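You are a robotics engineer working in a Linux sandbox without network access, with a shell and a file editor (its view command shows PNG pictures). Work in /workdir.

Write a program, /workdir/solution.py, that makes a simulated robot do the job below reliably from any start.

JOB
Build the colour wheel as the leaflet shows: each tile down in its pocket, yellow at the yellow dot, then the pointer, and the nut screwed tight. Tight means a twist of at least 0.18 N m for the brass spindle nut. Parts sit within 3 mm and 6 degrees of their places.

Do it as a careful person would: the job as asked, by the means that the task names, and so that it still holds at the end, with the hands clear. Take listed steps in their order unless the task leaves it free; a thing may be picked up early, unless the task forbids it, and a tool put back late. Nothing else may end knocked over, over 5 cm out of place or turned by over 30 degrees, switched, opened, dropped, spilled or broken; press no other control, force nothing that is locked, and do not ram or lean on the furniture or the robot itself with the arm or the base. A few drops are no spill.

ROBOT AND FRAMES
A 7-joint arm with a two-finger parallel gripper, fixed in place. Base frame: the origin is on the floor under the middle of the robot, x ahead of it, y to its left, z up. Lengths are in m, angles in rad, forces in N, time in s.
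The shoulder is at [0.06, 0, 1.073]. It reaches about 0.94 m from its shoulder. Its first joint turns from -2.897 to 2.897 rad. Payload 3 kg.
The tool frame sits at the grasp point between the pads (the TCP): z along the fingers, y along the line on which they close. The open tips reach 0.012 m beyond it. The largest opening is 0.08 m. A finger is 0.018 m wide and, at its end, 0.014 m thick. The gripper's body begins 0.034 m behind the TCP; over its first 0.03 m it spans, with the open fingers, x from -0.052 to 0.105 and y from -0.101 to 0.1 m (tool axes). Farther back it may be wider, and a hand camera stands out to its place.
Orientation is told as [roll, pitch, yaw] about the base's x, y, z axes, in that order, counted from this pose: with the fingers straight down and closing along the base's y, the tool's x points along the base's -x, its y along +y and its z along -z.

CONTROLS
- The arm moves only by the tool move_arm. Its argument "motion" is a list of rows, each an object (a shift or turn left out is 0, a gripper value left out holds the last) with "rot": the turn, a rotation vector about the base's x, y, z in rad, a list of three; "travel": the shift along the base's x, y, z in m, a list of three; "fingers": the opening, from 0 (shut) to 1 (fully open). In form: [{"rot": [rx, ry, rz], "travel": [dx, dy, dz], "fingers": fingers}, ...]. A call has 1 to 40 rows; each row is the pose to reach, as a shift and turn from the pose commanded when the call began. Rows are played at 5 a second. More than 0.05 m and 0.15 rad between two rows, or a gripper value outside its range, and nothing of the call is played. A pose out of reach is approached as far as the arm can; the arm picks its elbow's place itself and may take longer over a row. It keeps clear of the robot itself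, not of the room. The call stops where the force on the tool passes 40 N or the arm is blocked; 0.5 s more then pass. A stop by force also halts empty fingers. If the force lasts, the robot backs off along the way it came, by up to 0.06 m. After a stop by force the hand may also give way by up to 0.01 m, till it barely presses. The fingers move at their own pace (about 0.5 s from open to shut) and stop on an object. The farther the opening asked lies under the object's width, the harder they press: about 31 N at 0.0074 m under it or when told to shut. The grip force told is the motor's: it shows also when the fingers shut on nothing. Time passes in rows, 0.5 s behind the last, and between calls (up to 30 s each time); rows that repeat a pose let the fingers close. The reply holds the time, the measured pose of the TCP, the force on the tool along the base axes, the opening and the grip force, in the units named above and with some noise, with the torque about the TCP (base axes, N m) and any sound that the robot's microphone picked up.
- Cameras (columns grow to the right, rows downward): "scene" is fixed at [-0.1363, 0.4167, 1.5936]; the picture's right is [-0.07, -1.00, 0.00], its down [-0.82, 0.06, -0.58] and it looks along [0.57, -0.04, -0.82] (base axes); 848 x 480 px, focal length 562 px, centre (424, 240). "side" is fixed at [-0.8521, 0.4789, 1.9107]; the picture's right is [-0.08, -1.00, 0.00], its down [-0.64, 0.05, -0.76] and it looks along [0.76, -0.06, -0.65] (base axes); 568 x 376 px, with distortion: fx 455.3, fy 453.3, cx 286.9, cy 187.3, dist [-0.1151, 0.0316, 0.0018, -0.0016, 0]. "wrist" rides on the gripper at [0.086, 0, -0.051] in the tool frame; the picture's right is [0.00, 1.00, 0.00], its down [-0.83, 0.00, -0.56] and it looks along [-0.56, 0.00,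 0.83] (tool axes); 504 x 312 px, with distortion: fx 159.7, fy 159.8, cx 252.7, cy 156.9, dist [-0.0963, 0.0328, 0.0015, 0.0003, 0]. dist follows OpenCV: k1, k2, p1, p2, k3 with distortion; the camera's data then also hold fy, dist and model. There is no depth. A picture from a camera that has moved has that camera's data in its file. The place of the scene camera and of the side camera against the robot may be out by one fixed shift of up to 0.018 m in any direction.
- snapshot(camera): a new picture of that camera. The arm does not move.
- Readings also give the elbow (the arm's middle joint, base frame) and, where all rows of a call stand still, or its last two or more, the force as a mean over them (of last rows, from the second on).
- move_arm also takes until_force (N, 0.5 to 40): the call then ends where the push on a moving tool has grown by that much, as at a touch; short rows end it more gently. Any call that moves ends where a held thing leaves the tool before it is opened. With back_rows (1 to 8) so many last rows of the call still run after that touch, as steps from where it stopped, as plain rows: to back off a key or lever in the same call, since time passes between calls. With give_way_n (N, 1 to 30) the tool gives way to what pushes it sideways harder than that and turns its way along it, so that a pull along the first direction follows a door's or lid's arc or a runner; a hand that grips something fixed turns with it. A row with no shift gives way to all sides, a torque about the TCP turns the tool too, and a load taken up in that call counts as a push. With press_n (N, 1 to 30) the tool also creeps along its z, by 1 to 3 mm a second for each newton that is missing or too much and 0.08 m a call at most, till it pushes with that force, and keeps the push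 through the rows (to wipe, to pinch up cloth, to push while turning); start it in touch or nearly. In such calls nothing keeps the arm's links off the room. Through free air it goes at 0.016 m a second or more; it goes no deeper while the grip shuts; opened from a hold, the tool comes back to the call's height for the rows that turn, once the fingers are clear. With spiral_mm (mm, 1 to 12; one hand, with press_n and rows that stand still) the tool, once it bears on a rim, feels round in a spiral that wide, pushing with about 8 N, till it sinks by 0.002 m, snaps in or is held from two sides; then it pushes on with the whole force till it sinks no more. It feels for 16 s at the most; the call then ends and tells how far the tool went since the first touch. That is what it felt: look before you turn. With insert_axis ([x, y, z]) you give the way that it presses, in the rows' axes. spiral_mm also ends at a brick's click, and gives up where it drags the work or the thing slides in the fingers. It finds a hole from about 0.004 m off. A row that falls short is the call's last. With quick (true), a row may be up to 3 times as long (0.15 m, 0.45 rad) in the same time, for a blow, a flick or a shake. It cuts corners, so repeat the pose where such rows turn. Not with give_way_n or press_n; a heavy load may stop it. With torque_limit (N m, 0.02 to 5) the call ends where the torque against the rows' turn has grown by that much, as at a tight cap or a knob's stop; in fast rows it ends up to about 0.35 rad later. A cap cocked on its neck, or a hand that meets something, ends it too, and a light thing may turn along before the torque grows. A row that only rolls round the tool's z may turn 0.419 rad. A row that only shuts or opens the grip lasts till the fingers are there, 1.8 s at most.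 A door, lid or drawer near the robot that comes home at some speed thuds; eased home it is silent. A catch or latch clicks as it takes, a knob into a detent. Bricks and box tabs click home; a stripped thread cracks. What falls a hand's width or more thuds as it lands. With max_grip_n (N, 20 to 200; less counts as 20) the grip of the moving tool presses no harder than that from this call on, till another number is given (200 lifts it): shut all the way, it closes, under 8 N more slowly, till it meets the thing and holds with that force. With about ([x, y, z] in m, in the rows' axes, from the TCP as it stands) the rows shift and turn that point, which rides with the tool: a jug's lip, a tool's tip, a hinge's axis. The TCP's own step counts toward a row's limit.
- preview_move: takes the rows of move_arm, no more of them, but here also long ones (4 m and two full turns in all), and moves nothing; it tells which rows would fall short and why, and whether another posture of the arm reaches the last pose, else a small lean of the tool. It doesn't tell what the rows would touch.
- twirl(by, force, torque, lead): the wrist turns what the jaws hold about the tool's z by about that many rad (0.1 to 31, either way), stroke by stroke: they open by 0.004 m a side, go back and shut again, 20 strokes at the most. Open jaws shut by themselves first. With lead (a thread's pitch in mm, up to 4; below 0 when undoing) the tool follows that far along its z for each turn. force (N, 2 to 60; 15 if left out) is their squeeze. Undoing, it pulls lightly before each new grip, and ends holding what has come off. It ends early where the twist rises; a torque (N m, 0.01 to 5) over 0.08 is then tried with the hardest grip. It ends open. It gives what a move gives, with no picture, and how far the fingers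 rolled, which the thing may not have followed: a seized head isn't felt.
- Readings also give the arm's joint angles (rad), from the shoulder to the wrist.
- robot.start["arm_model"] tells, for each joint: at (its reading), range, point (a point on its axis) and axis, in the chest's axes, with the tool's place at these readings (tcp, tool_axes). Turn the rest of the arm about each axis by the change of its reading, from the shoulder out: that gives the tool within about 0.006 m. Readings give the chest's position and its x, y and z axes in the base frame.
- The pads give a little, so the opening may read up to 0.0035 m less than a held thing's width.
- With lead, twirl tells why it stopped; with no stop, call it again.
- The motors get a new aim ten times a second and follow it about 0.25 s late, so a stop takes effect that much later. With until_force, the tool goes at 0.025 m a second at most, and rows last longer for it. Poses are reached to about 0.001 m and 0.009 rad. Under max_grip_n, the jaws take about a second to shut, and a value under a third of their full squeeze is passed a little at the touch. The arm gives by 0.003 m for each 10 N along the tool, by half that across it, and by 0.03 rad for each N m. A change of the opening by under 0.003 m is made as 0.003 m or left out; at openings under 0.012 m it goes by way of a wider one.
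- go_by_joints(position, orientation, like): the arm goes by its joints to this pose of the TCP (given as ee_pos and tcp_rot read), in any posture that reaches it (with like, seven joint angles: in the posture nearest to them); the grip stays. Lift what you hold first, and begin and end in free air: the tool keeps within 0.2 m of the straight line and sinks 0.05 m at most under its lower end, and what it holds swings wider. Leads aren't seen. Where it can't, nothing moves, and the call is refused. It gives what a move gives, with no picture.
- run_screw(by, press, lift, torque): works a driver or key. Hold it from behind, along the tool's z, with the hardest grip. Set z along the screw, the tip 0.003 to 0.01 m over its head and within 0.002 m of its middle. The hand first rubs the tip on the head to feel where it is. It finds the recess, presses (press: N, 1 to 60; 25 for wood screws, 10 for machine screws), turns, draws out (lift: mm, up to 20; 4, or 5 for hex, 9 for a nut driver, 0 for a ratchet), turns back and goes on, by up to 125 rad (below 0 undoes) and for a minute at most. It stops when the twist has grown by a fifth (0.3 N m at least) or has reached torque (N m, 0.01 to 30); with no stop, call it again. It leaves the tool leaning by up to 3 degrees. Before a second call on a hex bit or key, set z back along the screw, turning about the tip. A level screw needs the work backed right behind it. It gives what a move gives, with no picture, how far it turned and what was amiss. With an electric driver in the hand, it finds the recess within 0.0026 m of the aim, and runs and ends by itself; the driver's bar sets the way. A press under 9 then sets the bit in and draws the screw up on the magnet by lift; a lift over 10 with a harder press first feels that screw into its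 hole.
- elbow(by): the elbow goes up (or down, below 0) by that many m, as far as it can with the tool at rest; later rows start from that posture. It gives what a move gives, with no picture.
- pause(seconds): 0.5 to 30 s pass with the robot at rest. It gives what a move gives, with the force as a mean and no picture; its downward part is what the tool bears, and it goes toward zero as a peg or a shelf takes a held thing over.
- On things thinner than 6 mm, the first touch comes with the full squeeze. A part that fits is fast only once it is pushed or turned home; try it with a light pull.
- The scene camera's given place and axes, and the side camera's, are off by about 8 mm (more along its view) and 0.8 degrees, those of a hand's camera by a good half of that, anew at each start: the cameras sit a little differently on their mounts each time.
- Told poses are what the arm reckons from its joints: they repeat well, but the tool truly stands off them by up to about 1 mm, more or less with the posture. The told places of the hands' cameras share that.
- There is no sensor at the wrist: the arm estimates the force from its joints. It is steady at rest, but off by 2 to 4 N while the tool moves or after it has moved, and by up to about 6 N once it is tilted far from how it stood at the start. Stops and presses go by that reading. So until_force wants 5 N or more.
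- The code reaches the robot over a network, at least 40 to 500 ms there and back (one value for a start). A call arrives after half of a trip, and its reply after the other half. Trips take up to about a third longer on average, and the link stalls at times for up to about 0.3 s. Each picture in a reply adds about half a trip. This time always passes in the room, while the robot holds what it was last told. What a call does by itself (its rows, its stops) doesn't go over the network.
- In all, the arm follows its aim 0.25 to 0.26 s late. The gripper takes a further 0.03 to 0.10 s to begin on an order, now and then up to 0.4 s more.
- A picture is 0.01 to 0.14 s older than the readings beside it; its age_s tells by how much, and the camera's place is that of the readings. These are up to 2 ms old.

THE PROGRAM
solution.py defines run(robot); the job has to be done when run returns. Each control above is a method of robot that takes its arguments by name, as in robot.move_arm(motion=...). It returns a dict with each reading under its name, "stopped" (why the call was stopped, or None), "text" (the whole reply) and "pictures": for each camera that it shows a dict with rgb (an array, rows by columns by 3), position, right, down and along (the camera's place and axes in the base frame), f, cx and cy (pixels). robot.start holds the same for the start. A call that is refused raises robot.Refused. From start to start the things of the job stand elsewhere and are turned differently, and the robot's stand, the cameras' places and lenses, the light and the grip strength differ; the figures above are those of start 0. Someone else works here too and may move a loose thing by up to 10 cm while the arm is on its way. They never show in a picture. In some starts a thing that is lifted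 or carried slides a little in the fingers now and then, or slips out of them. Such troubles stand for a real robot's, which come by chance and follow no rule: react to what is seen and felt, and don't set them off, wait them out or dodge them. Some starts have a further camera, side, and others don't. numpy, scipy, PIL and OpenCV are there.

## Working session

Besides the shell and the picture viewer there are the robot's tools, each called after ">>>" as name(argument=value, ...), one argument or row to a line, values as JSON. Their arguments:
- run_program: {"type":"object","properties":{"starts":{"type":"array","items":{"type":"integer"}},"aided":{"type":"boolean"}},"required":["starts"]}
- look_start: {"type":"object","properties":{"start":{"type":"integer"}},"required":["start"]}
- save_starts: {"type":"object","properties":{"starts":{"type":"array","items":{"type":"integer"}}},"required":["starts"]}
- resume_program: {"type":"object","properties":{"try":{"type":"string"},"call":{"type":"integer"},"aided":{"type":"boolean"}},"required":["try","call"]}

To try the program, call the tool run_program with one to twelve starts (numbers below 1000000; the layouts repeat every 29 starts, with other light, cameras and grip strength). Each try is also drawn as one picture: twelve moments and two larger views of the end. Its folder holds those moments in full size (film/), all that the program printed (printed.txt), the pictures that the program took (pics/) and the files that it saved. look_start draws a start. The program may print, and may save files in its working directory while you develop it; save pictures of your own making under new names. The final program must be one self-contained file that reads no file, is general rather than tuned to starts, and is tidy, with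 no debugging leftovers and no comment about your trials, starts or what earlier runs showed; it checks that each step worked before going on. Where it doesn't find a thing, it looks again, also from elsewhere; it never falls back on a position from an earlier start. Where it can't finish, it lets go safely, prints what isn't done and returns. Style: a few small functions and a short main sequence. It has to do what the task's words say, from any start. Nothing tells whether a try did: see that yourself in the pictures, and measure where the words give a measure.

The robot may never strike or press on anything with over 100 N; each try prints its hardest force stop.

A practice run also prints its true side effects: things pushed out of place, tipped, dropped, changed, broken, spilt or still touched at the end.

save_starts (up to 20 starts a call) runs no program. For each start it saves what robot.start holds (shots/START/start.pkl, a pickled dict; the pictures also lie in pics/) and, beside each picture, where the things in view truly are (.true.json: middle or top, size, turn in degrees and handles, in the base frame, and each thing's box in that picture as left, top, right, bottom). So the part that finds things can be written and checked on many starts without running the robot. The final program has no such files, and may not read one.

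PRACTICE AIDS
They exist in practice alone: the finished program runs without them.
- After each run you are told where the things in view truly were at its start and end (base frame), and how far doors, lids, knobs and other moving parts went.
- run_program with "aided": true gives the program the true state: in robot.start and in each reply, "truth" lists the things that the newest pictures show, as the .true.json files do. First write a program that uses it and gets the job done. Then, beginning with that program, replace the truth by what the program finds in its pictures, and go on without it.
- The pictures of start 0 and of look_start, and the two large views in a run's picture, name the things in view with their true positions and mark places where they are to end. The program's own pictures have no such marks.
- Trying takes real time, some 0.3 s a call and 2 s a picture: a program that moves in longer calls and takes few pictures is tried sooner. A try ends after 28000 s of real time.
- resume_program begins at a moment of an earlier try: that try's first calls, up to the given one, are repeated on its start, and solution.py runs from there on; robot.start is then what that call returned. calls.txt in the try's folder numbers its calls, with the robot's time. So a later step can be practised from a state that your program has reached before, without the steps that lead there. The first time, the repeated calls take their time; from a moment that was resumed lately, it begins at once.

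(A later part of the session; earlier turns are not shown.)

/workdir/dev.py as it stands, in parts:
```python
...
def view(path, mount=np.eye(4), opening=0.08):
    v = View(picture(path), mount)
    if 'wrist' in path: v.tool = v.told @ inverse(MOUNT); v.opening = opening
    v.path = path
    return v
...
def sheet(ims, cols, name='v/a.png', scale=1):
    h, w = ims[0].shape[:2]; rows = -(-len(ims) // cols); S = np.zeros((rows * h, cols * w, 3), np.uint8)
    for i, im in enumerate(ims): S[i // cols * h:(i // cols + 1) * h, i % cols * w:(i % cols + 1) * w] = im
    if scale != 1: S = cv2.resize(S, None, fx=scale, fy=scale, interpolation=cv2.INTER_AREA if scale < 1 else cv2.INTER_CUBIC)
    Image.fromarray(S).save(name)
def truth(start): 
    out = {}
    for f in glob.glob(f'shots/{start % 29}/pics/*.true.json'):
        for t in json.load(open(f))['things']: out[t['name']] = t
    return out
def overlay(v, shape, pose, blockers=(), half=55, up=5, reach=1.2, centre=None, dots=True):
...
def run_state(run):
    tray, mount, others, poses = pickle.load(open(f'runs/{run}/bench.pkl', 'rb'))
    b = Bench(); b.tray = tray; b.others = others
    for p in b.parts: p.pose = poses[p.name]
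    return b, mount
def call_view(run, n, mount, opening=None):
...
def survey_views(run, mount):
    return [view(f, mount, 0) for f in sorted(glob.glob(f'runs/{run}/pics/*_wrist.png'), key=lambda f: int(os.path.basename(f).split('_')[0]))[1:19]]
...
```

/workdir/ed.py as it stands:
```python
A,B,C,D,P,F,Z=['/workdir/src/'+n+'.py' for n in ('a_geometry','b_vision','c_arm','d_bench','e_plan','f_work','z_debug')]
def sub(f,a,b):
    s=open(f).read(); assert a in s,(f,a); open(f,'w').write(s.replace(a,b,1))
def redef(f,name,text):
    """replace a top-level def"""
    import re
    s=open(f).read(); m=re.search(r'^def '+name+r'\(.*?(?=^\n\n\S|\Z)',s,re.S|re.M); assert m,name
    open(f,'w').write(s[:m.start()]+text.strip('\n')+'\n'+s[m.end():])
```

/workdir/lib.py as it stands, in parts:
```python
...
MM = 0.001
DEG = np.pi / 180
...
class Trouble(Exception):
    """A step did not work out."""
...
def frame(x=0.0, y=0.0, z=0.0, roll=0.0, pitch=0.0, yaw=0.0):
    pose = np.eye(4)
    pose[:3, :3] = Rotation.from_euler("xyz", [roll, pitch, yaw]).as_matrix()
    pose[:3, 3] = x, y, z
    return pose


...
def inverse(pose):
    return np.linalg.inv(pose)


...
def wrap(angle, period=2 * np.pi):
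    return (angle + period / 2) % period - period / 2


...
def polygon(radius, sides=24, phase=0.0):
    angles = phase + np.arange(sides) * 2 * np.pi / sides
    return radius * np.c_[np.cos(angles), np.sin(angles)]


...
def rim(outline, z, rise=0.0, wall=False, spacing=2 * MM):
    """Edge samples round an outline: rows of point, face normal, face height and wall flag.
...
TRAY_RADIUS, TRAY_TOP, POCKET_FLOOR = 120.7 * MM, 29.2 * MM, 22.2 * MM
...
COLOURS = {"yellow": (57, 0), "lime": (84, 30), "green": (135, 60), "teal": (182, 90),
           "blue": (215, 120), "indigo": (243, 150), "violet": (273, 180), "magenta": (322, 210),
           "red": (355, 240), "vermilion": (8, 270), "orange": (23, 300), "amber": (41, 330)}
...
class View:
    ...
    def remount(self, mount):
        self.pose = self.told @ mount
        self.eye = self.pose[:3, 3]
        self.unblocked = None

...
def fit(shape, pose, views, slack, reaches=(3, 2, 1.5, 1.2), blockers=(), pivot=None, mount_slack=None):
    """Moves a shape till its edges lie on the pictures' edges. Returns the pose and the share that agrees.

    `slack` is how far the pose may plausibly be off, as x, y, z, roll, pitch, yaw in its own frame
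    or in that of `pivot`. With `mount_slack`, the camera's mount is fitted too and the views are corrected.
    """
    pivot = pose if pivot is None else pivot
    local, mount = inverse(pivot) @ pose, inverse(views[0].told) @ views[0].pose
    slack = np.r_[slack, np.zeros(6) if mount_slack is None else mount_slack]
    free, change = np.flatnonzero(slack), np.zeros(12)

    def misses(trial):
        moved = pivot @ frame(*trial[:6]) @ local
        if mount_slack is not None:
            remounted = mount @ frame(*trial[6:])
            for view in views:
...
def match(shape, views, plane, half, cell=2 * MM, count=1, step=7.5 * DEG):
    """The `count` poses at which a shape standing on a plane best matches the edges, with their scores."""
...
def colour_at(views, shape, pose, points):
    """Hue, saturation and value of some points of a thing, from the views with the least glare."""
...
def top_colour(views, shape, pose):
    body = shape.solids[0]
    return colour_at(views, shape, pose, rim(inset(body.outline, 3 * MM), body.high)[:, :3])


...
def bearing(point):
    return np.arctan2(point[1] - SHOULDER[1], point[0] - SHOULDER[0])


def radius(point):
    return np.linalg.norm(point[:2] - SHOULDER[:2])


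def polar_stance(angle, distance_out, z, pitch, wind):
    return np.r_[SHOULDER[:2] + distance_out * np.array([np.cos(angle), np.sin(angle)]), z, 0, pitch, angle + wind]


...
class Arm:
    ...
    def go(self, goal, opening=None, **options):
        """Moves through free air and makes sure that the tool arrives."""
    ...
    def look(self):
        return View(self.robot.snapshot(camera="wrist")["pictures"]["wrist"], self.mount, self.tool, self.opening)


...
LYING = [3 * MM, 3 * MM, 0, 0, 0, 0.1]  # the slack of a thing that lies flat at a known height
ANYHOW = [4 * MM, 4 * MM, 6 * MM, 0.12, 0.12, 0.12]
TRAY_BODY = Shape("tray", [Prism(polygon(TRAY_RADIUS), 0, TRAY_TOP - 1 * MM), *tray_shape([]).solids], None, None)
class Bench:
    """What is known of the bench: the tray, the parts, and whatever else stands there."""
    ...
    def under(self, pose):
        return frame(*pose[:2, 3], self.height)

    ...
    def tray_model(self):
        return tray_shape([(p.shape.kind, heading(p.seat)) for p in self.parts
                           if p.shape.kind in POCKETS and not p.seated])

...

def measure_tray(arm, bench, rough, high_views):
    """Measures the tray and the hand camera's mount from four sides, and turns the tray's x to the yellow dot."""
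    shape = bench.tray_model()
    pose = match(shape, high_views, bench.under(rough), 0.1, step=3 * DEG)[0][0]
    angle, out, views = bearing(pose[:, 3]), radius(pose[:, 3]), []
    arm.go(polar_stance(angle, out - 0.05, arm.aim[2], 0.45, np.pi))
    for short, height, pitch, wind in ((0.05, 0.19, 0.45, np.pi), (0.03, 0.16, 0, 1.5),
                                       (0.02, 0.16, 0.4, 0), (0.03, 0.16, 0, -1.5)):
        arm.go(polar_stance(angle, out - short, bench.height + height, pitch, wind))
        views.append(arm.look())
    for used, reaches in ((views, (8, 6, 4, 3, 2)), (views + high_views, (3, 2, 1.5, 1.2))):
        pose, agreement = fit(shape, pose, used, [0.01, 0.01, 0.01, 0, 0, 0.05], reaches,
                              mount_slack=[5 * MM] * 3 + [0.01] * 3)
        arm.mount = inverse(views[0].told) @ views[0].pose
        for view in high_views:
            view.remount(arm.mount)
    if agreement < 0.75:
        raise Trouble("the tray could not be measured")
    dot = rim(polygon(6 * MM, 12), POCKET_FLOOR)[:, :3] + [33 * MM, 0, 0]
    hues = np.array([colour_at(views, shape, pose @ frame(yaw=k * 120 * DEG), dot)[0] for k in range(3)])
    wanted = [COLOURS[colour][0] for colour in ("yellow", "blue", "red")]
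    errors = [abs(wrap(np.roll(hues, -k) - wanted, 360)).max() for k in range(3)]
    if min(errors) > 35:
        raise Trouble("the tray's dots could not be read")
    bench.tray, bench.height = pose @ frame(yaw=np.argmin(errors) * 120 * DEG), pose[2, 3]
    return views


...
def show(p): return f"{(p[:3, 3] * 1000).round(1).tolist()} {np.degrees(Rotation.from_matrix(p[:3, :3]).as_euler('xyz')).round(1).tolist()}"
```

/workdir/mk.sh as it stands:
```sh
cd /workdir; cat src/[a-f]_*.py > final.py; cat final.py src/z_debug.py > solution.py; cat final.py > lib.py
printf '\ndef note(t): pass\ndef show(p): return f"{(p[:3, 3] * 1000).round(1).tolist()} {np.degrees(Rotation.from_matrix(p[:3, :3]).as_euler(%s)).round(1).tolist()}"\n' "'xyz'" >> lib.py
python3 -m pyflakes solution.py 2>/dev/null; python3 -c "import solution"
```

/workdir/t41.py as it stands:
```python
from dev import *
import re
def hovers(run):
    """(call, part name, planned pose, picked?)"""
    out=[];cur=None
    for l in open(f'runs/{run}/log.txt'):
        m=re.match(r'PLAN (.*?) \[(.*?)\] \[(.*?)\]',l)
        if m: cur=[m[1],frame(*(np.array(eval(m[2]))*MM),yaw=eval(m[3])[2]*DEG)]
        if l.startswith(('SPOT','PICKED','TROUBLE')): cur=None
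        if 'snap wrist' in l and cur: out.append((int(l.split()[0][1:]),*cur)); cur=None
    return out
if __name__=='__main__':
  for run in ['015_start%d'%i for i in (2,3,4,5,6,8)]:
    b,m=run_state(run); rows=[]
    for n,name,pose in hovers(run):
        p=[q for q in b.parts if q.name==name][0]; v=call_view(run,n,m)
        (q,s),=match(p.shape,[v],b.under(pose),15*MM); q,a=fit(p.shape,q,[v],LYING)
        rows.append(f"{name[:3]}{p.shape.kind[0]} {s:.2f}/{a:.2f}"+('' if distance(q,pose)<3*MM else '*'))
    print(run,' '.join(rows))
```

```bash
cd /workdir; grep -E "fit|TROUBLE" runs/016_start0/log.txt | head -5; echo; grep -A12 -m1 "FETCH pointer" runs/016_start3/log.txt | sed -e 's/ q=\[[^]]*\]//' | cut -c1-170;  grep "FETCH pointer" runs/016_start3/log.txt | cut -c1-70 | head -4; echo; grep -m1 "seen ring" runs/016_start26/log.txt | cut -c1-700; grep -E "EXPL|FETCH" runs/016_start26/log.txt | head -4|cut -c1-200; for r in 2 4 6 7 8; do echo $r $(grep -E "NUT|twirl|HOME. (nut|pointer)" runs/016_start$r/log.txt | sed -E "s/ q=\[[^]]*\]//; s/^#.*twirl.*t=([0-9.]*).*Tz=([-0-9.]*) w=[0-9.]*/tw \2/; s/'//g" | cut -c1-150); done
```

```text
  fit tray ag=0.55 d=[3.4, 1.4, -3.6] [0.0, 0.0, -0.2]
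TROUBLE the tray could not be measured
  fit tray ag=0.54 d=[2.7, 1.0, -3.5] [0.0, 0.0, 0.2]
TROUBLE the tray could not be measured
  fit tray ag=0.55 d=[4.4, 3.0, -3.6] [0.0, 0.0, 0.2]

FETCH pointer r=0.841 (25, -30, 0.028) 7.8s
#371 move_arm 6  t=721.5 p=[0.7096, 0.2434, 0.8798] r=[0.0, -0.004, -2.705] F=[-0.2, -0.2, 0.7] Tz=0.08 w=0.0798  
#372 move_arm 19  t=726.3 p=[0.7094, 0.2433, 0.8795] r=[-0.002, -0.526, 1.483] F=[0.4, -2.3, -1.0] Tz=0.0 w=0.0798  
#373 move_arm 4  t=728.1 p=[0.8425, 0.2223, 0.8802] r=[0.002, -0.522, 1.487] F=[-1.4, -0.4, 0.0] Tz=-0.08 w=0.0798  
#374 move_arm 2  t=729.5 p=[0.8429, 0.2212, 0.8202] r=[-0.002, -0.525, 1.487] F=[-0.3, -1.0, -0.1] Tz=0.0 w=0.0798  
#375 snap wrist
#376 move_arm 1  t=731.9 p=[0.8428, 0.221, 0.789] r=[-0.002, -0.523, 1.487] F=[-0.7, -1.8, -0.1] Tz=-0.03 w=0.0798  
#377 move_arm 1 {'until_force': 8} t=734.3 p=[0.8428, 0.2212, 0.7599] r=[-0.002, -0.523, 1.487] F=[-0.3, -1.9, 0.4] Tz=0.07 w=0.0798  
#378 move_arm 1  t=736.0 p=[0.8428, 0.2212, 0.7597] r=[-0.002, -0.523, 1.487] F=[-0.2, -1.8, 0.6] Tz=0.05 w=0.0195  
#379 move_arm 3  t=737.7 p=[0.8429, 0.2215, 0.8191] r=[0.0, -0.523, 1.487] F=[0.5, -3.0, -0.2] Tz=0.01 w=0.0195  
PICKED pointer [25.0, -30.0] 0.028 w=0.0195
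PLAN pointer [809.2, 153.7, 740.4] [0.0, 0.0, 55.8] (60, 0) 1.3s
SPOT [809.2, 153.7, 740.4] [0.0, 0.0, 55.8] 1.3s
FETCH pointer r=0.841 (25, -30, 0.028) 7.8s

  seen ring 8.6s [708, 188] q=0.80 h41 s0.60; [641, 169] q=0.76 h9 s0.63; [630, 307] q=0.76 h79 s0.65; [543, 279] q=0.73 h55 s0.62; [563, 192] q=0.75 h326 s0.59; [575, 346] q=0.76 h182 s0.66; [455, 302] q=0.70 h22 s0.70; [760, 345] q=0.70 h215 s0.66; [642, 417] q=0.67 h280 s0.53; [493, 410] q=0.63 h126 s0.56; [485, 201] q=0.52 h243 s0.48; [890, 310] q=0.51 h4 s0.60
EXPLORED tray [620.6, 0.9, 740.1] [0.0, 0.0, 0.1] mount [0.3, 0.9, -2.4] [0.1, 0.2, -0.2] missing [] 45.8s
FETCH red ring tile r=0.887 (205, 45, 0) 8.3s
FETCH amber ring tile r=0.597 (0, 15, -0.028) 31.6s
FETCH amber ring tile r=0.545 (180, 0, 0) 0.1s
2 HOME? pointer Y 0.79 [0.1, -0.4, 0.2] [0.4, 0.5, 0.5] tw -0.04 {fingers rolled: 19.722, strokes: 7} NUT twist -0.05 z=0.8305 tw 0.0 {fingers rolled: 16.581, strokes: 6} NUT twist 0.15 z=0.8279 tw -0.01 STOP the twist at the wrist rose to the torque asked for {fingers rolled: 1.78, strokes: 4} NUT twist -0.08 z=0.8273 tw -0.03 STOP the twist at the wrist rose to the torque asked for {fingers rolled: 4.189, strokes: 5} NUT twist 0.33 z=0.8276 HOME? nut Y 0.83 [0.1, 0.0, -0.6] [0.2, -0.2, -0.1]
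4 HOME? pointer Y 0.75 [0.5, -0.0, -0.6] [-0.3, 0.8, 1.0] tw -0.02 {fingers rolled: 18.675, strokes: 7} NUT twist -0.18 z=0.8298 tw -0.16 {fingers rolled: 16.581, strokes: 6} NUT twist -0.06 z=0.8271 tw -0.08 STOP the twist at the wrist rose to the torque asked for {fingers rolled: 2.513, strokes: 4} NUT twist -0.15 z=0.8266 tw -0.07 STOP the twist at the wrist rose to the torque asked for {fingers rolled: 4.259, strokes: 5} NUT twist -0.04 z=0.8275 tw -0.07 STOP the twist at the wrist rose to the torque asked for {fingers rolled: 0.035, strokes: 2} NUT twist 0.33 z=0.8275 HOME? nut Y 0.85 [0.1, 0.1, -0.5] [-0.3, -0.2, -0.3]
6 HOME? pointer Y 0.78 [-0.1, 0.1, 0.6] [0.5, 0.2, 1.1] tw -0.13 {fingers rolled: 19.373, strokes: 7} NUT twist -0.12 z=0.8310 tw -0.13 {fingers rolled: 16.406, strokes: 6} NUT twist 0.05 z=0.8287 tw 0.12 STOP the twist at the wrist rose to the torque asked for {fingers rolled: 2.391, strokes: 4} NUT twist -0.18 z=0.8280 tw -0.06 STOP the twist at the wrist rose to the torque asked for {fingers rolled: 4.206, strokes: 5} NUT twist 0.33 z=0.8281 HOME? nut Y 0.90 [-0.0, 0.0, -0.3] [0.2, 0.2, 0.1]
7 HOME? pointer Y 0.65 [0.1, 0.0, 0.7] [0.2, 1.0, -0.4] tw 0.03 {fingers rolled: 19.024, strokes: 7} NUT twist -0.01 z=0.8306 tw -0.1 {fingers rolled: 16.581, strokes: 6} NUT twist 0.00 z=0.8284 tw -0.1 STOP the twist at the wrist rose to the torque asked for {fingers rolled: 1.955, strokes: 3} NUT twist 0.13 z=0.8277 tw -0.03 STOP the twist at the wrist rose to the torque asked for {fingers rolled: 0.017, strokes: 2} NUT twist 0.33 z=0.8280 HOME? nut Y 0.86 [0.1, 0.0, 0.0] [0.1, -0.4, 0.5]
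8 HOME? pointer Y 0.72 [-0.1, 0.1, 0.2] [0.7, -0.8, -0.4] tw 0.03 {fingers rolled: 19.199, strokes: 7} NUT twist -0.07 z=0.8330 tw -0.01 {fingers rolled: 16.406, strokes: 6} NUT twist -0.10 z=0.8313 tw -0.01 STOP the twist at the wrist rose to the torque asked for {fingers rolled: 5.463, strokes: 4} NUT twist 0.33 z=0.8311 HOME? nut Y 0.79 [0.2, 0.0, 0.1] [0.7, -0.3, -0.7]
```

```bash
cd /workdir; for r in 2 4; do grep -A13 -m1 "twirl.*STOP" runs/016_start$r/log.txt | sed -E 's/ q=\[.*, ([^],]*)\]/ q7=\1/; s/move_arm/mv/' | cut -c1-235; echo; done; grep -A3 -m1 -B1 "twirl.*rose" runs/016_start2/calls.txt | cut -c1-300
```

```text
#475 twirl 0 {'by': 25, 'lead': 1.25, 'torque': 0.33} t=882.4 p=[0.6147, 0.1204, 0.8271] r=[0.0, 0.007, 0.723] F=[1.2, -1.3, -1.4] Tz=-0.01 w=0.0454 q7=-0.52 STOP the twist at the wrist rose to the torque asked for {'fingers rolled': 1
#476 mv 8  t=884.6 p=[0.6147, 0.1204, 0.8273] r=[-0.002, 0.0, 1.771] F=[2.5, -2.9, -0.2] Tz=0.03 w=0.0454 q7=-1.45  
#477 mv 1  t=885.5 p=[0.6147, 0.1204, 0.8273] r=[0.0, 0.0, 1.77] F=[-1.3, -3.8, 1.0] Tz=0.11 w=0.0292 q7=-1.44  
#478 mv 20 {'torque_limit': 0.33} t=890.1 p=[0.6146, 0.1203, 0.8273] r=[0.0, -0.002, 1.569] F=[1.1, -2.3, -2.2] Tz=0.03 w=0.0278 q7=-1.27  
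#479 mv 1  t=891.0 p=[0.6146, 0.1203, 0.8273] r=[0.0, -0.002, 1.569] F=[0.6, -2.4, -2.2] Tz=0.11 w=0.0458 q7=-1.27  
NUT twist -0.08 z=0.8273
#480 twirl 0 {'by': 25, 'lead': 1.25, 'torque': 0.33} t=926.8 p=[0.6137, 0.1197, 0.8276] r=[0.003, 0.002, 1.384] F=[1.0, -1.5, -0.5] Tz=-0.03 w=0.0438 q7=-1.11 STOP the twist at the wrist rose to the torque asked for {'fingers rolled':
#481 mv 1  t=927.6 p=[0.6137, 0.1197, 0.8276] r=[0.003, 0.002, 1.384] F=[1.1, -1.7, -0.5] Tz=-0.03 w=0.0438 q7=-1.11  
#482 mv 1  t=928.5 p=[0.6137, 0.1197, 0.8276] r=[0.004, 0.002, 1.387] F=[1.5, -1.7, -0.5] Tz=0.03 w=0.0276 q7=-1.11  
#483 mv 20 {'torque_limit': 0.33} t=929.6 p=[0.6137, 0.1197, 0.8276] r=[0.002, 0.002, 1.387] F=[0.0, -1.4, 1.0] Tz=-0.05 w=0.0276 q7=-1.11 STOP stopped in row 3: the torque grew by the amount asked; the commanded pose is now the measur
#484 mv 1  t=930.6 p=[0.6137, 0.1197, 0.8276] r=[0.002, 0.002, 1.387] F=[-0.8, -1.4, 1.0] Tz=-0.13 w=0.0436 q7=-1.11  
NUT twist 0.33 z=0.8276
#485 mv 1  t=931.5 p=[0.6137, 0.1197, 0.8276] r=[0.002, 0.002, 1.387] F=[-0.7, -1.3, 1.1] Tz=-0.13 w=0.0536 q7=-1.11  
#486 mv 3  t=932.7 p=[0.6135, 0.12, 0.8675] r=[0.002, 0.0, 1.387] F=[-0.4, -0.8, -2.4] Tz=-0.08 w=0.0536 q7=-1.12  

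#460 twirl 0 {'by': 25, 'lead': 1.25, 'torque': 0.33} t=856.9 p=[0.616, -0.0503, 0.8266] r=[0.0, 0.0, -0.52] F=[-1.3, -0.5, -0.2] Tz=-0.08 w=0.0454 q7=0.34 STOP the twist at the wrist rose to the torque asked for {'fingers rolled': 2.5
#461 mv 8  t=859.1 p=[0.6158, -0.0502, 0.8267] r=[0.0, -0.002, 0.529] F=[-1.0, -0.2, -1.0] Tz=-0.06 w=0.0454 q7=-0.6  
#462 mv 1  t=860.1 p=[0.6159, -0.0503, 0.8267] r=[0.0, -0.002, 0.527] F=[-1.3, -0.4, 0.3] Tz=0.07 w=0.0291 q7=-0.6  
#463 mv 20 {'torque_limit': 0.33} t=866.3 p=[0.616, -0.0502, 0.8267] r=[0.0, -0.002, 0.326] F=[-0.9, -0.6, -0.1] Tz=-0.08 w=0.028 q7=-0.42  
#464 mv 1  t=867.4 p=[0.616, -0.0502, 0.8266] r=[0.0, -0.002, 0.326] F=[-1.4, -0.3, 0.0] Tz=0.0 w=0.0459 q7=-0.42  
NUT twist -0.15 z=0.8266
#465 twirl 0 {'by': 25, 'lead': 1.25, 'torque': 0.33} t=901.9 p=[0.6149, -0.0495, 0.8273] r=[0.0, -0.006, 0.129] F=[-0.9, -0.5, 0.4] Tz=-0.07 w=0.044 q7=-0.31 STOP the twist at the wrist rose to the torque asked for {'fingers rolled': 
#466 mv 8  t=904.1 p=[0.615, -0.0498, 0.8275] r=[0.004, 0.002, 1.18] F=[-0.9, 0.2, 0.5] Tz=-0.17 w=0.044 q7=-1.24  
#467 mv 1  t=906.0 p=[0.6148, -0.0495, 0.8275] r=[0.002, 0.002, 1.176] F=[-3.7, 0.7, 1.3] Tz=-0.16 w=0.0288 q7=-1.24  
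#468 mv 20 {'torque_limit': 0.33} t=912.2 p=[0.6148, -0.0495, 0.8275] r=[0.0, 0.002, 0.981] F=[-1.0, -0.9, 0.6] Tz=-0.2 w=0.0274 q7=-1.06  
#469 mv 1  t=913.2 p=[0.6148, -0.0495, 0.8275] r=[0.0, 0.002, 0.972] F=[-2.2, -0.7, 0.5] Tz=-0.27 w=0.0445 q7=-1.06  
NUT twist -0.04 z=0.8275
#470 twirl 0 {'by': 25, 'lead': 1.25, 'torque': 0.33} t=924.6 p=[0.6146, -0.0497, 0.8275] r=[-0.002, 0.002, 0.935] F=[-1.3, -0.1, 0.0] Tz=-0.07 w=0.0426 q7=-1.02 STOP the twist at the wrist rose to the torque asked for {'fingers rolled
#471 mv 1  t=925.4 p=[0.6146, -0.0497, 0.8275] r=[-0.002, 0.002, 0.935] F=[-1.2, -0.1, -0.1] Tz=-0.06 w=0.0426 q7=-1.02  
```

```bash
cd /workdir; grep -A42 -m1 "^SPOT .809" runs/016_start3/log.txt | sed -E 's/ q=\[[^]]*\]//; s/move_arm/mv/; s/ F=.*w=/ w=/' | cut -c1-150 | grep -v "^#.* mv" | head -24; echo; grep -A60 -m1 "PLAN amber" runs/016_start26/log.txt | sed -E 's/ q=\[[^]]*\]//; s/move_arm/mv/; s/ F=.*w=/ w=/' | cut -c1-170 | grep -v "^#.* mv" | head -30; grep -n "PLAN amber" runs/016_start26/log.txt | head -3
```

```text
SPOT [809.2, 153.7, 740.4] [0.0, 0.0, 55.8] 1.3s
PLAN pointer [809.2, 153.7, 740.4] [0.0, 0.0, 55.8] (60, 0) 1.3s
#390 snap wrist
TROUBLE the pointer is no longer where it was
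#394 snap wrist
#396 snap wrist
#399 elbow 0 {'by': 0.1} t=781.2 p=[0.7997, 0.1515, 0.8793] r=[0.0, -0.002, -1.002] w=0.0795  {'out of reach, approached as far as the arm can': 'row 
#401 snap wrist
  seen pointer 0.4s [810, 153] q=0.57 h36 s0.05
PLAN pointer [809.6, 153.0, 740.4] [0.0, 0.0, 58.4] (60, 0) 1.5s
#405 snap wrist
TROUBLE the pointer is no longer where it was
#409 snap wrist
#411 snap wrist
#414 snap wrist
  seen pointer 0.4s [810, 153] q=0.59 h30 s0.06
PLAN pointer [809.5, 153.0, 740.4] [0.0, 0.0, 58.5] (60, 0) 1.5s

PLAN amber ring tile [655.7, -44.8, 740.1] [0.0, 0.0, -65.9] None 0.1s
FETCH amber ring tile r=0.597 (0, 15, -0.028) 31.6s
#332 snap wrist
  seen ring 0.2s [651, -72] q=0.38 h21 s0.84
TROUBLE the amber ring tile is no longer where it was
#336 snap wrist
#338 snap wrist
#340 snap wrist
  fit tray ag=0.86 d=[-0.5, 0.1, -0.7] [0.0, 0.0, 0.1]
  fit ring ag=0.50 d=[-0.0, 0.5, -2.2] [3.9, 0.2, -0.6]
HOME? amber ring tile N 0.50 [-0.0, 0.5, -2.2] [3.9, 0.2, -0.6]
ASKEW amber ring tile [0.9, -93.4, 18.2] [-0.5, -2.6, -89.6] 21s
FETCH amber ring tile r=0.545 (180, 0, 0) 0.1s
TROUBLE the fingers shut to 0.0 mm, which is not the amber ring tile
#350 snap wrist
#352 snap wrist
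#355 snap wrist
  fit tray ag=0.98 d=[0.3, -0.0, 0.3] [0.0, 0.0, -0.1]
  fit ring ag=0.43 d=[-0.1, 0.9, -0.6] [1.0, 4.4, -0.2]
HOME? amber ring tile N 0.43 [-0.1, 0.9, -0.6] [1.0, 4.4, -0.2]
  seen nut 0.2s [472, -75] q=0.84 h39 s0.78
ASKEW amber ring tile [4.9, -93.3, 18.7] [-1.3, -5.1, -87.3] 23s
PLAN vermilion ring tile [650.9, -72.5, 740.1] [0.0, 0.0, -64.7] None 0.1s
TROUBLE the vermilion ring tile is out of reach
PLAN vermilion ring tile [650.9, -72.5, 740.1] [0.0, 0.0, -64.7] None 0.1s
TROUBLE the vermilion ring tile is out of reach
PLAN vermilion ring tile [650.9, -72.5, 740.1] [0.0, 0.0, -64.7] None 0.1s
TROUBLE the vermilion ring tile is out of reach
PLAN vermilion ring tile [650.9, -72.5, 740.1] [0.0, 0.0, -64.7] None 0.1s
TROUBLE the vermilion ring tile is out of reach
516:PLAN amber ring tile [655.7, -44.8, 740.1] [0.0, 0.0, -65.9] None 0.1s
```

```bash
cd /workdir; cat > t40.py <<'E'
from dev import *
run='016_start3'; b,m=run_state(run); p=[q for q in b.parts if q.name=='pointer'][0]; p.pose=frame(.8095,.153,.7404,yaw=58.5*DEG)
v=call_view(run,405,m); print(match(p.shape,[v],b.under(p.pose),15*MM)[0][1],fit(p.shape,p.pose,[v],LYING)[1])
ims=[cv2.resize(v.rgb,(600,372)),overlay(v,p.shape,p.pose,half=100,up=3)[100:472]]
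run='016_start0'; fs=sorted(glob.glob(f'runs/{run}/pics/*_wrist.png'), key=lambda f: int(os.path.basename(f).split('_')[0]))
vs=[view(f,np.eye(4),0) for f in fs[1:19]]
b=Bench(); shape=b.tray_model(); pose=match(shape,vs[:14],frame(.47,.33,.74),0.15,step=3*DEG)[0][0]; print(show(pose))
for used,reaches in ((vs[14:],(8,6,4,3,2)),(vs,(3,2,1.5,1.2))):
    pose,a=fit(shape,pose,used,[0.01,0.01,0.01,0,0,0.05],reaches,mount_slack=[5*MM]*3+[0.01]*3); mt=inverse(vs[14].told)@vs[14].pose
    for v in vs: v.remount(mt)
    print(a,show(pose),show(mt))
for v in vs[14:16]: ims.append(overlay(v,shape,pose,half=150,up=2)[114:486])
sheet(ims,2)
E
rm -f v/a.png; python3 t40.py
```

```text
0.4259629 0.8618567186203547
[474.0, 332.0, 740.0] [0.0, 0.0, 45.0]
0.5432292367117585 [476.4, 334.4, 736.5] [0.0, 0.0, 44.8] [0.2, 6.2, 1.6] [2.4, -0.5, -0.5]
0.6010552535462612 [475.9, 334.8, 745.1] [0.0, 0.0, 44.6] [-1.9, 8.7, -5.1] [1.9, -0.2, -0.6]
```

View /workdir/v/a.png

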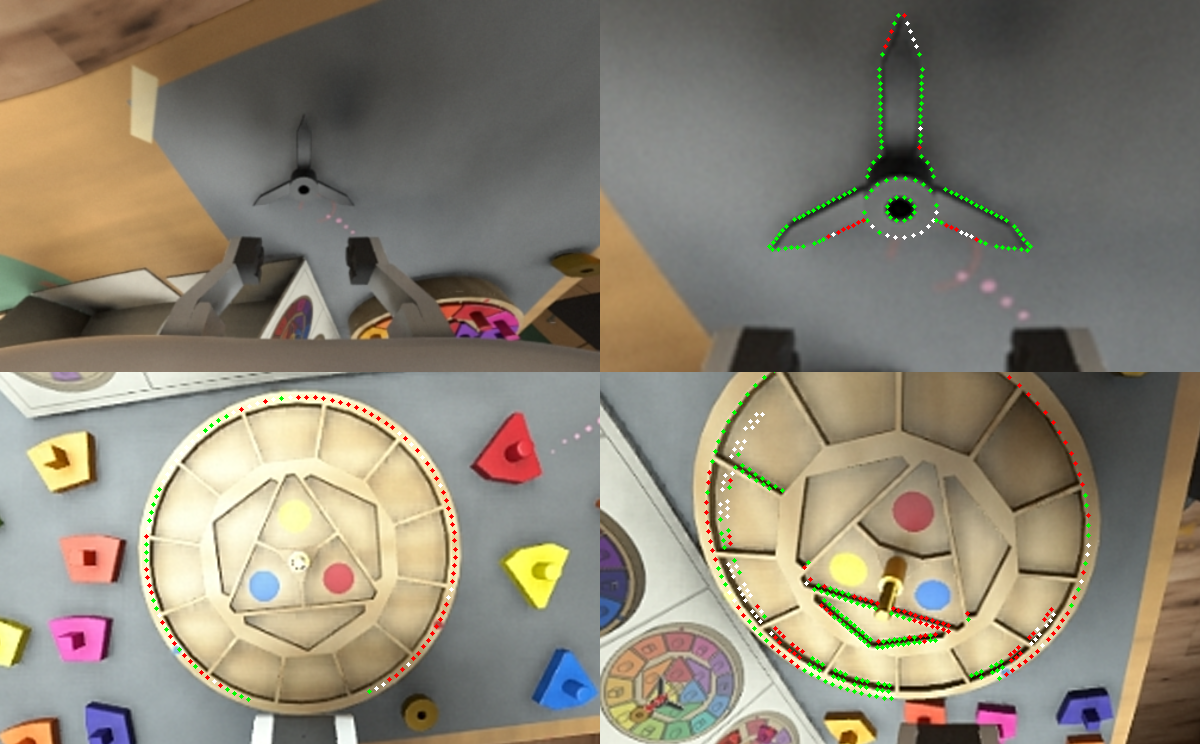

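```bash
cd /workdir; python3 - <<'E'
from ed import *
redef(D,'measure_tray','''
def calibrate(shape, pose, near_views, high_views):
    """Fits the tray and the hand camera's mount together, and corrects the views. Returns the pose and the mount."""
    views, best = near_views + high_views, (0, None, None)
    for guess in sorted(itertools.product((0, -8 * MM, 8 * MM), repeat=3), key=np.count_nonzero):
        for view in near_views:
            view.remount(frame(*guess))
        fitted, agreement = fit(shape, pose, near_views, TRAY_SLACK, (8, 6, 4, 3, 2), mount_slack=MOUNT_SLACK)
        best = max(best, (agreement, fitted, views[0].mount), key=lambda trial: trial[0])
        if agreement > 0.85:
            break
    if best[0] < 0.75:
        raise Trouble("the tray could not be measured")
    for view in views:
        view.remount(best[2])
    return fit(shape, best[1], views, TRAY_SLACK, mount_slack=MOUNT_SLACK)[0], views[0].mount


def measure_tray(arm, bench, rough, high_views):
    """Measures the tray from four sides, and turns its x axis to the yellow dot. Returns the new pictures."""
    shape = bench.tray_model()
    pose = match(shape, high_views, bench.under(rough), 0.1, step=3 * DEG)[0][0]
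    angle, out, views = bearing(pose[:, 3]), radius(pose[:, 3]), []
    arm.go(polar_stance(angle, out - 0.05, arm.aim[2], 0.45, np.pi))
    for short, height, pitch, wind in ((0.05, 0.19, 0.45, np.pi), (0.03, 0.16, 0, 1.5),
                                       (0.02, 0.16, 0.4, 0), (0.03, 0.16, 0, -1.5)):
        arm.go(polar_stance(angle, out - short, bench.height + height, pitch, wind))
        views.append(arm.look())
    pose, arm.mount = calibrate(shape, pose, views, high_views)
    dot = rim(polygon(6 * MM, 12), POCKET_FLOOR)[:, :3] + [33 * MM, 0, 0]
    hues = np.array([colour_at(views, shape, pose @ frame(yaw=k * 120 * DEG), dot)[0] for k in range(3)])
    wanted = [COLOURS[colour][0] for colour in ("yellow", "blue", "red")]
    errors = [abs(wrap(np.roll(hues, -k) - wanted, 360)).max() for k in range(3)]
    if min(errors) > 35:
        raise Trouble("the tray's dots could not be read")
    bench.tray, bench.height = pose @ frame(yaw=np.argmin(errors) * 120 * DEG), pose[2, 3]
    return views
''')
sub(D,'''ANYHOW =''','''TRAY_SLACK, MOUNT_SLACK = [0.01, 0.01, 0.01, 0, 0, 0.05], [5 * MM] * 3 + [0.01] * 3
ANYHOW =''')
sub(B,'''        self.pose = self.told @ mount
''','''        self.mount, self.pose = mount, self.told @ mount
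''')
sub(B,'inverse(pivot) @ pose, inverse(views[0].told) @ views[0].pose','inverse(pivot) @ pose, views[0].mount')
E
sh mk.sh; cat > t46.py <<'E'
from dev import *
import lib
rng=np.random.default_rng(0); calls=[]
f0=lib.fit
def f(*a,**k): r=f0(*a,**k); calls.append(r[1]); return r
lib.fit=f
for run in sys.argv[1:]:
    st=int(run.split('start')[1]); vs=survey_views(run,np.eye(4)); b=Bench(); shape=b.tray_model()
    F,_=pickle.load(open('frames.pkl','rb')); rough=frame(F[st%29][0],F[st%29][1],.74)
    told=[v.told for v in vs]; out=[]; ref=None
    for trial in range(6):
        err=np.eye(4) if ref is None else mref@inverse(frame(*rng.normal(0,1,6)*[.005,.005,.009,.009,.009,.009]))
        for v,t in zip(vs,told): v.told=t@err; v.remount(np.eye(4))
        pose=match(shape,vs[:14],rough,0.1,step=3*DEG)[0][0]; calls.clear()
        try: pose,m=calibrate(shape,pose,vs[14:],vs[:14])
        except Trouble: out.append('FAIL'); continue
        if ref is None: ref,mref=pose,m; out.append(f'{show(m)} z={pose[2,3]*1000:.1f} {len(calls)-1}:{max(calls[:-1]):.2f}/{calls[-1]:.2f} ')
        else: out.append(f'{len(calls)-1}:{max(calls[:-1]):.2f} {np.linalg.norm(pose[:3,3]-ref[:3,3])*1000:.1f}/{np.linalg.norm((err@m)[:3,3]-mref[:3,3])*1000:.1f}')
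    print(run[4:],' '.join(out),flush=True)
E
(python3 t46.py 016_start0 016_start2 016_start3 016_start4 015_start5 > o1.txt 2>&1 &  python3 t46.py 016_start6 016_start7 016_start8 016_start26 012_start22 > o2.txt 2>&1; wait); cat o1.txt o2.txt
```

```text
start0 [-1.0, -0.8, 7.9] [-0.0, -0.2, -0.5] z=740.8 3:1.00/0.99  3:1.00 0.0/0.0 1:1.00 0.0/0.0 1:0.86 0.0/0.0 1:1.00 0.0/0.0 1:1.00 0.0/0.0
start2 [-2.3, -1.2, -6.3] [-0.1, -0.3, -0.3] z=739.9 1:1.00/0.99  1:1.00 0.0/0.0 5:1.00 0.0/0.0 FAIL 3:1.00 0.0/0.0 3:1.00 0.0/0.0
start3 [-1.1, 7.8, -0.4] [-0.0, -0.4, -0.0] z=740.4 1:1.00/0.99  5:1.00 0.0/0.0 17:0.86 0.0/0.0 11:1.00 0.0/0.0 3:1.00 0.0/0.0 3:0.93 0.0/0.0
start4 [-2.5, 2.6, -3.0] [-0.1, 0.3, 0.2] z=740.2 1:1.00/0.95  1:1.00 0.0/0.0 1:1.00 0.0/0.0 3:1.00 0.0/0.0 1:1.00 0.0/0.0 3:1.00 0.0/0.0
start5 [-4.1, -5.5, -13.5] [-0.0, -0.1, -0.4] z=740.2 1:0.99/1.00  1:0.96 0.0/0.0 1:0.99 0.0/0.0 1:0.99 0.0/0.0 3:0.99 0.0/0.0 1:0.99 0.0/0.0
start6 [-1.1, 2.8, -7.0] [-0.0, 0.3, 0.7] z=740.2 1:1.00/1.00  3:1.00 0.0/0.0 1:1.00 0.0/0.0 1:1.00 0.0/0.0 1:1.00 0.0/0.0 1:1.00 0.0/0.0
start7 [0.6, 1.9, -2.4] [-0.2, 0.3, 0.0] z=740.0 1:1.00/0.96  1:0.99 0.0/0.0 1:0.99 0.0/0.0 27:1.00 0.0/0.0 3:0.99 0.0/0.0 3:0.99 0.0/0.0
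start8 [3.0, 0.4, -3.4] [-0.2, -0.4, -0.5] z=740.2 1:0.99/0.98  3:0.99 0.0/0.0 3:0.99 0.0/0.0 11:0.99 0.0/0.0 3:0.99 0.0/0.0 3:0.99 0.0/0.0
start26 [0.3, 0.9, -2.4] [0.1, 0.2, -0.2] z=740.1 1:0.99/0.97  1:0.99 0.0/0.0 1:0.99 0.0/0.0 3:0.99 0.0/0.0 1:0.99 0.0/0.0 3:0.99 0.0/0.0
start22 [-0.3, 0.4, -8.8] [-0.7, 0.1, -0.2] z=740.5 1:1.00/1.00  1:1.00 0.0/0.0 1:1.00 0.0/0.0 1:0.99 0.0/0.0 3:0.99 0.0/0.0 1:0.99 0.0/0.0
```

```bash
cd /workdir; python3 - <<'E'
from ed import *
sub(D,'sorted(itertools.product((0, -8 * MM, 8 * MM), repeat=3), key=np.count_nonzero)','sorted(itertools.product(np.arange(-2, 3) * 7 * MM, repeat=3), key=np.linalg.norm)')
sub(D,'agreement > 0.85:','agreement > 0.93:')
E
sh mk.sh; cat > t47.py <<'E'
from dev import *
from t41 import hovers
for run in sys.argv[1:]:
    b,m=run_state(run); vs=survey_views(run,m); T=truth(int(run.split('start')[1])); H={}
    for n,name,pose in hovers(run): H.setdefault(name,(n,pose))
    a=[];c=[]
    for p in sorted([p for p in b.parts if p.shape.kind=='ring'],key=lambda p:(p.hue+60)%360):
        if np.linalg.norm(p.pose[:2,3]-T[p.name]['centre'][:2])>0.013: a.append('   -  '); c.append('   -  '); continue
        h,s,v=top_colour(vs,p.shape,p.pose); a.append(f'{wrap(h-p.hue,360):3.0f}/{s*100:2.0f}')
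        try:
            w=call_view(run,H[p.name][0],m); q,ag=fit(p.shape,p.pose,[w],LYING); assert ag>0.6
            h,s,v=top_colour([w],p.shape,q); c.append(f'{wrap(h-p.hue,360):3.0f}/{s*100:2.0f}')
        except Exception: c.append('   -  ')
    print(f'{run[9:]:>2}',' '.join(a)); print('  ',' '.join(c))
E
echo "   magen  red    verm   orang  amber  yell   lime   green  teal   blue   indigo violet"; python3 t47.py 016_start2 016_start3 016_start4 015_start5 016_start6 016_start7 016_start8 016_start26 012_start22 012_start17
```

```text
   magen  red    verm   orang  amber  yell   lime   green  teal   blue   indigo violet
 2   1/58   4/63  -1/63  -1/66  -2/62   0/71  -1/61   1/58  -1/67   1/68  -1/52   2/55
     6/64   2/65  -3/70  -4/71  -8/76  -4/69   1/63  -1/49   3/59   6/63   2/57   3/55
 3   6/57   5/66   2/64   1/70  -2/64   2/61  -3/65  -8/56  -2/66  -0/62   0/42   6/52
     9/69   4/58  -0/71  -5/61  -6/74  -4/61  -1/69  -4/56  -4/56   4/69   1/40   5/51
 4   1/61   6/67   1/63   2/69   0/62  -1/65  -5/66  -2/59  -1/72  -1/68  -1/49   4/58
     7/60   3/44   1/82  -0/85  -8/72  -3/75  -1/67  -3/67  -3/68   6/59   0/51   6/55
 5  -2/60    -    -1/56   1/61  -2/55   2/57  -2/63   0/57   3/66   1/63   1/48   2/58
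     6/75    -    -2/66  -2/78  -8/70  -4/69  -1/71  -1/59   2/69   3/71   2/50   0/59
 6   8/59   5/67   3/57   3/62   3/53   2/55  -7/58  -6/62  -7/66  -6/50  -1/44  10/53
    10/71   3/80   1/72  -2/73  -6/76  -2/98  -2/68  -5/68  -5/82   2/43   3/52   9/67
 7  -1/59  -0/71  -1/66  -2/69  -2/64   1/65  -0/62  -5/58   4/69   0/69  -3/47  -0/57
     4/67   0/72  -1/68  -7/72  -8/47  -1/63   3/59  -5/69   1/75    -    -1/42  -2/51
 8   5/56   4/69  -0/56  -1/63  -0/55  -3/58  -8/59  -5/60  -4/69  -1/54   2/45  11/53
     7/66   4/66  -0/69  -6/61  -7/71  -5/65  -1/56  -7/52  -1/66   3/70   3/48   5/68
26   4/60   9/60   1/63  -1/70  -0/60  -1/62  -5/65  -9/56  -1/66  -0/65  -0/48   7/53
     7/69   3/47    -    -5/65    -    -5/89  -2/69  -5/59  -4/58   1/74  -1/36   8/63
22  -2/61   2/66  -0/57   3/64   2/59   2/64  -1/59   3/64   2/70   1/61  -2/47  -1/57
     1/69   3/67  -2/64  -4/66  -6/62   1/60   6/56   0/53   2/68   4/73  -2/55  -2/57
17   5/59   2/65   1/60   2/65  -0/55  -1/55  -7/57  -1/59  -1/66   0/57   4/48   6/54
     7/71   4/63  -1/68  -4/65  -8/74  -5/74    -    -4/60  -1/70   6/68   2/51   3/59
```

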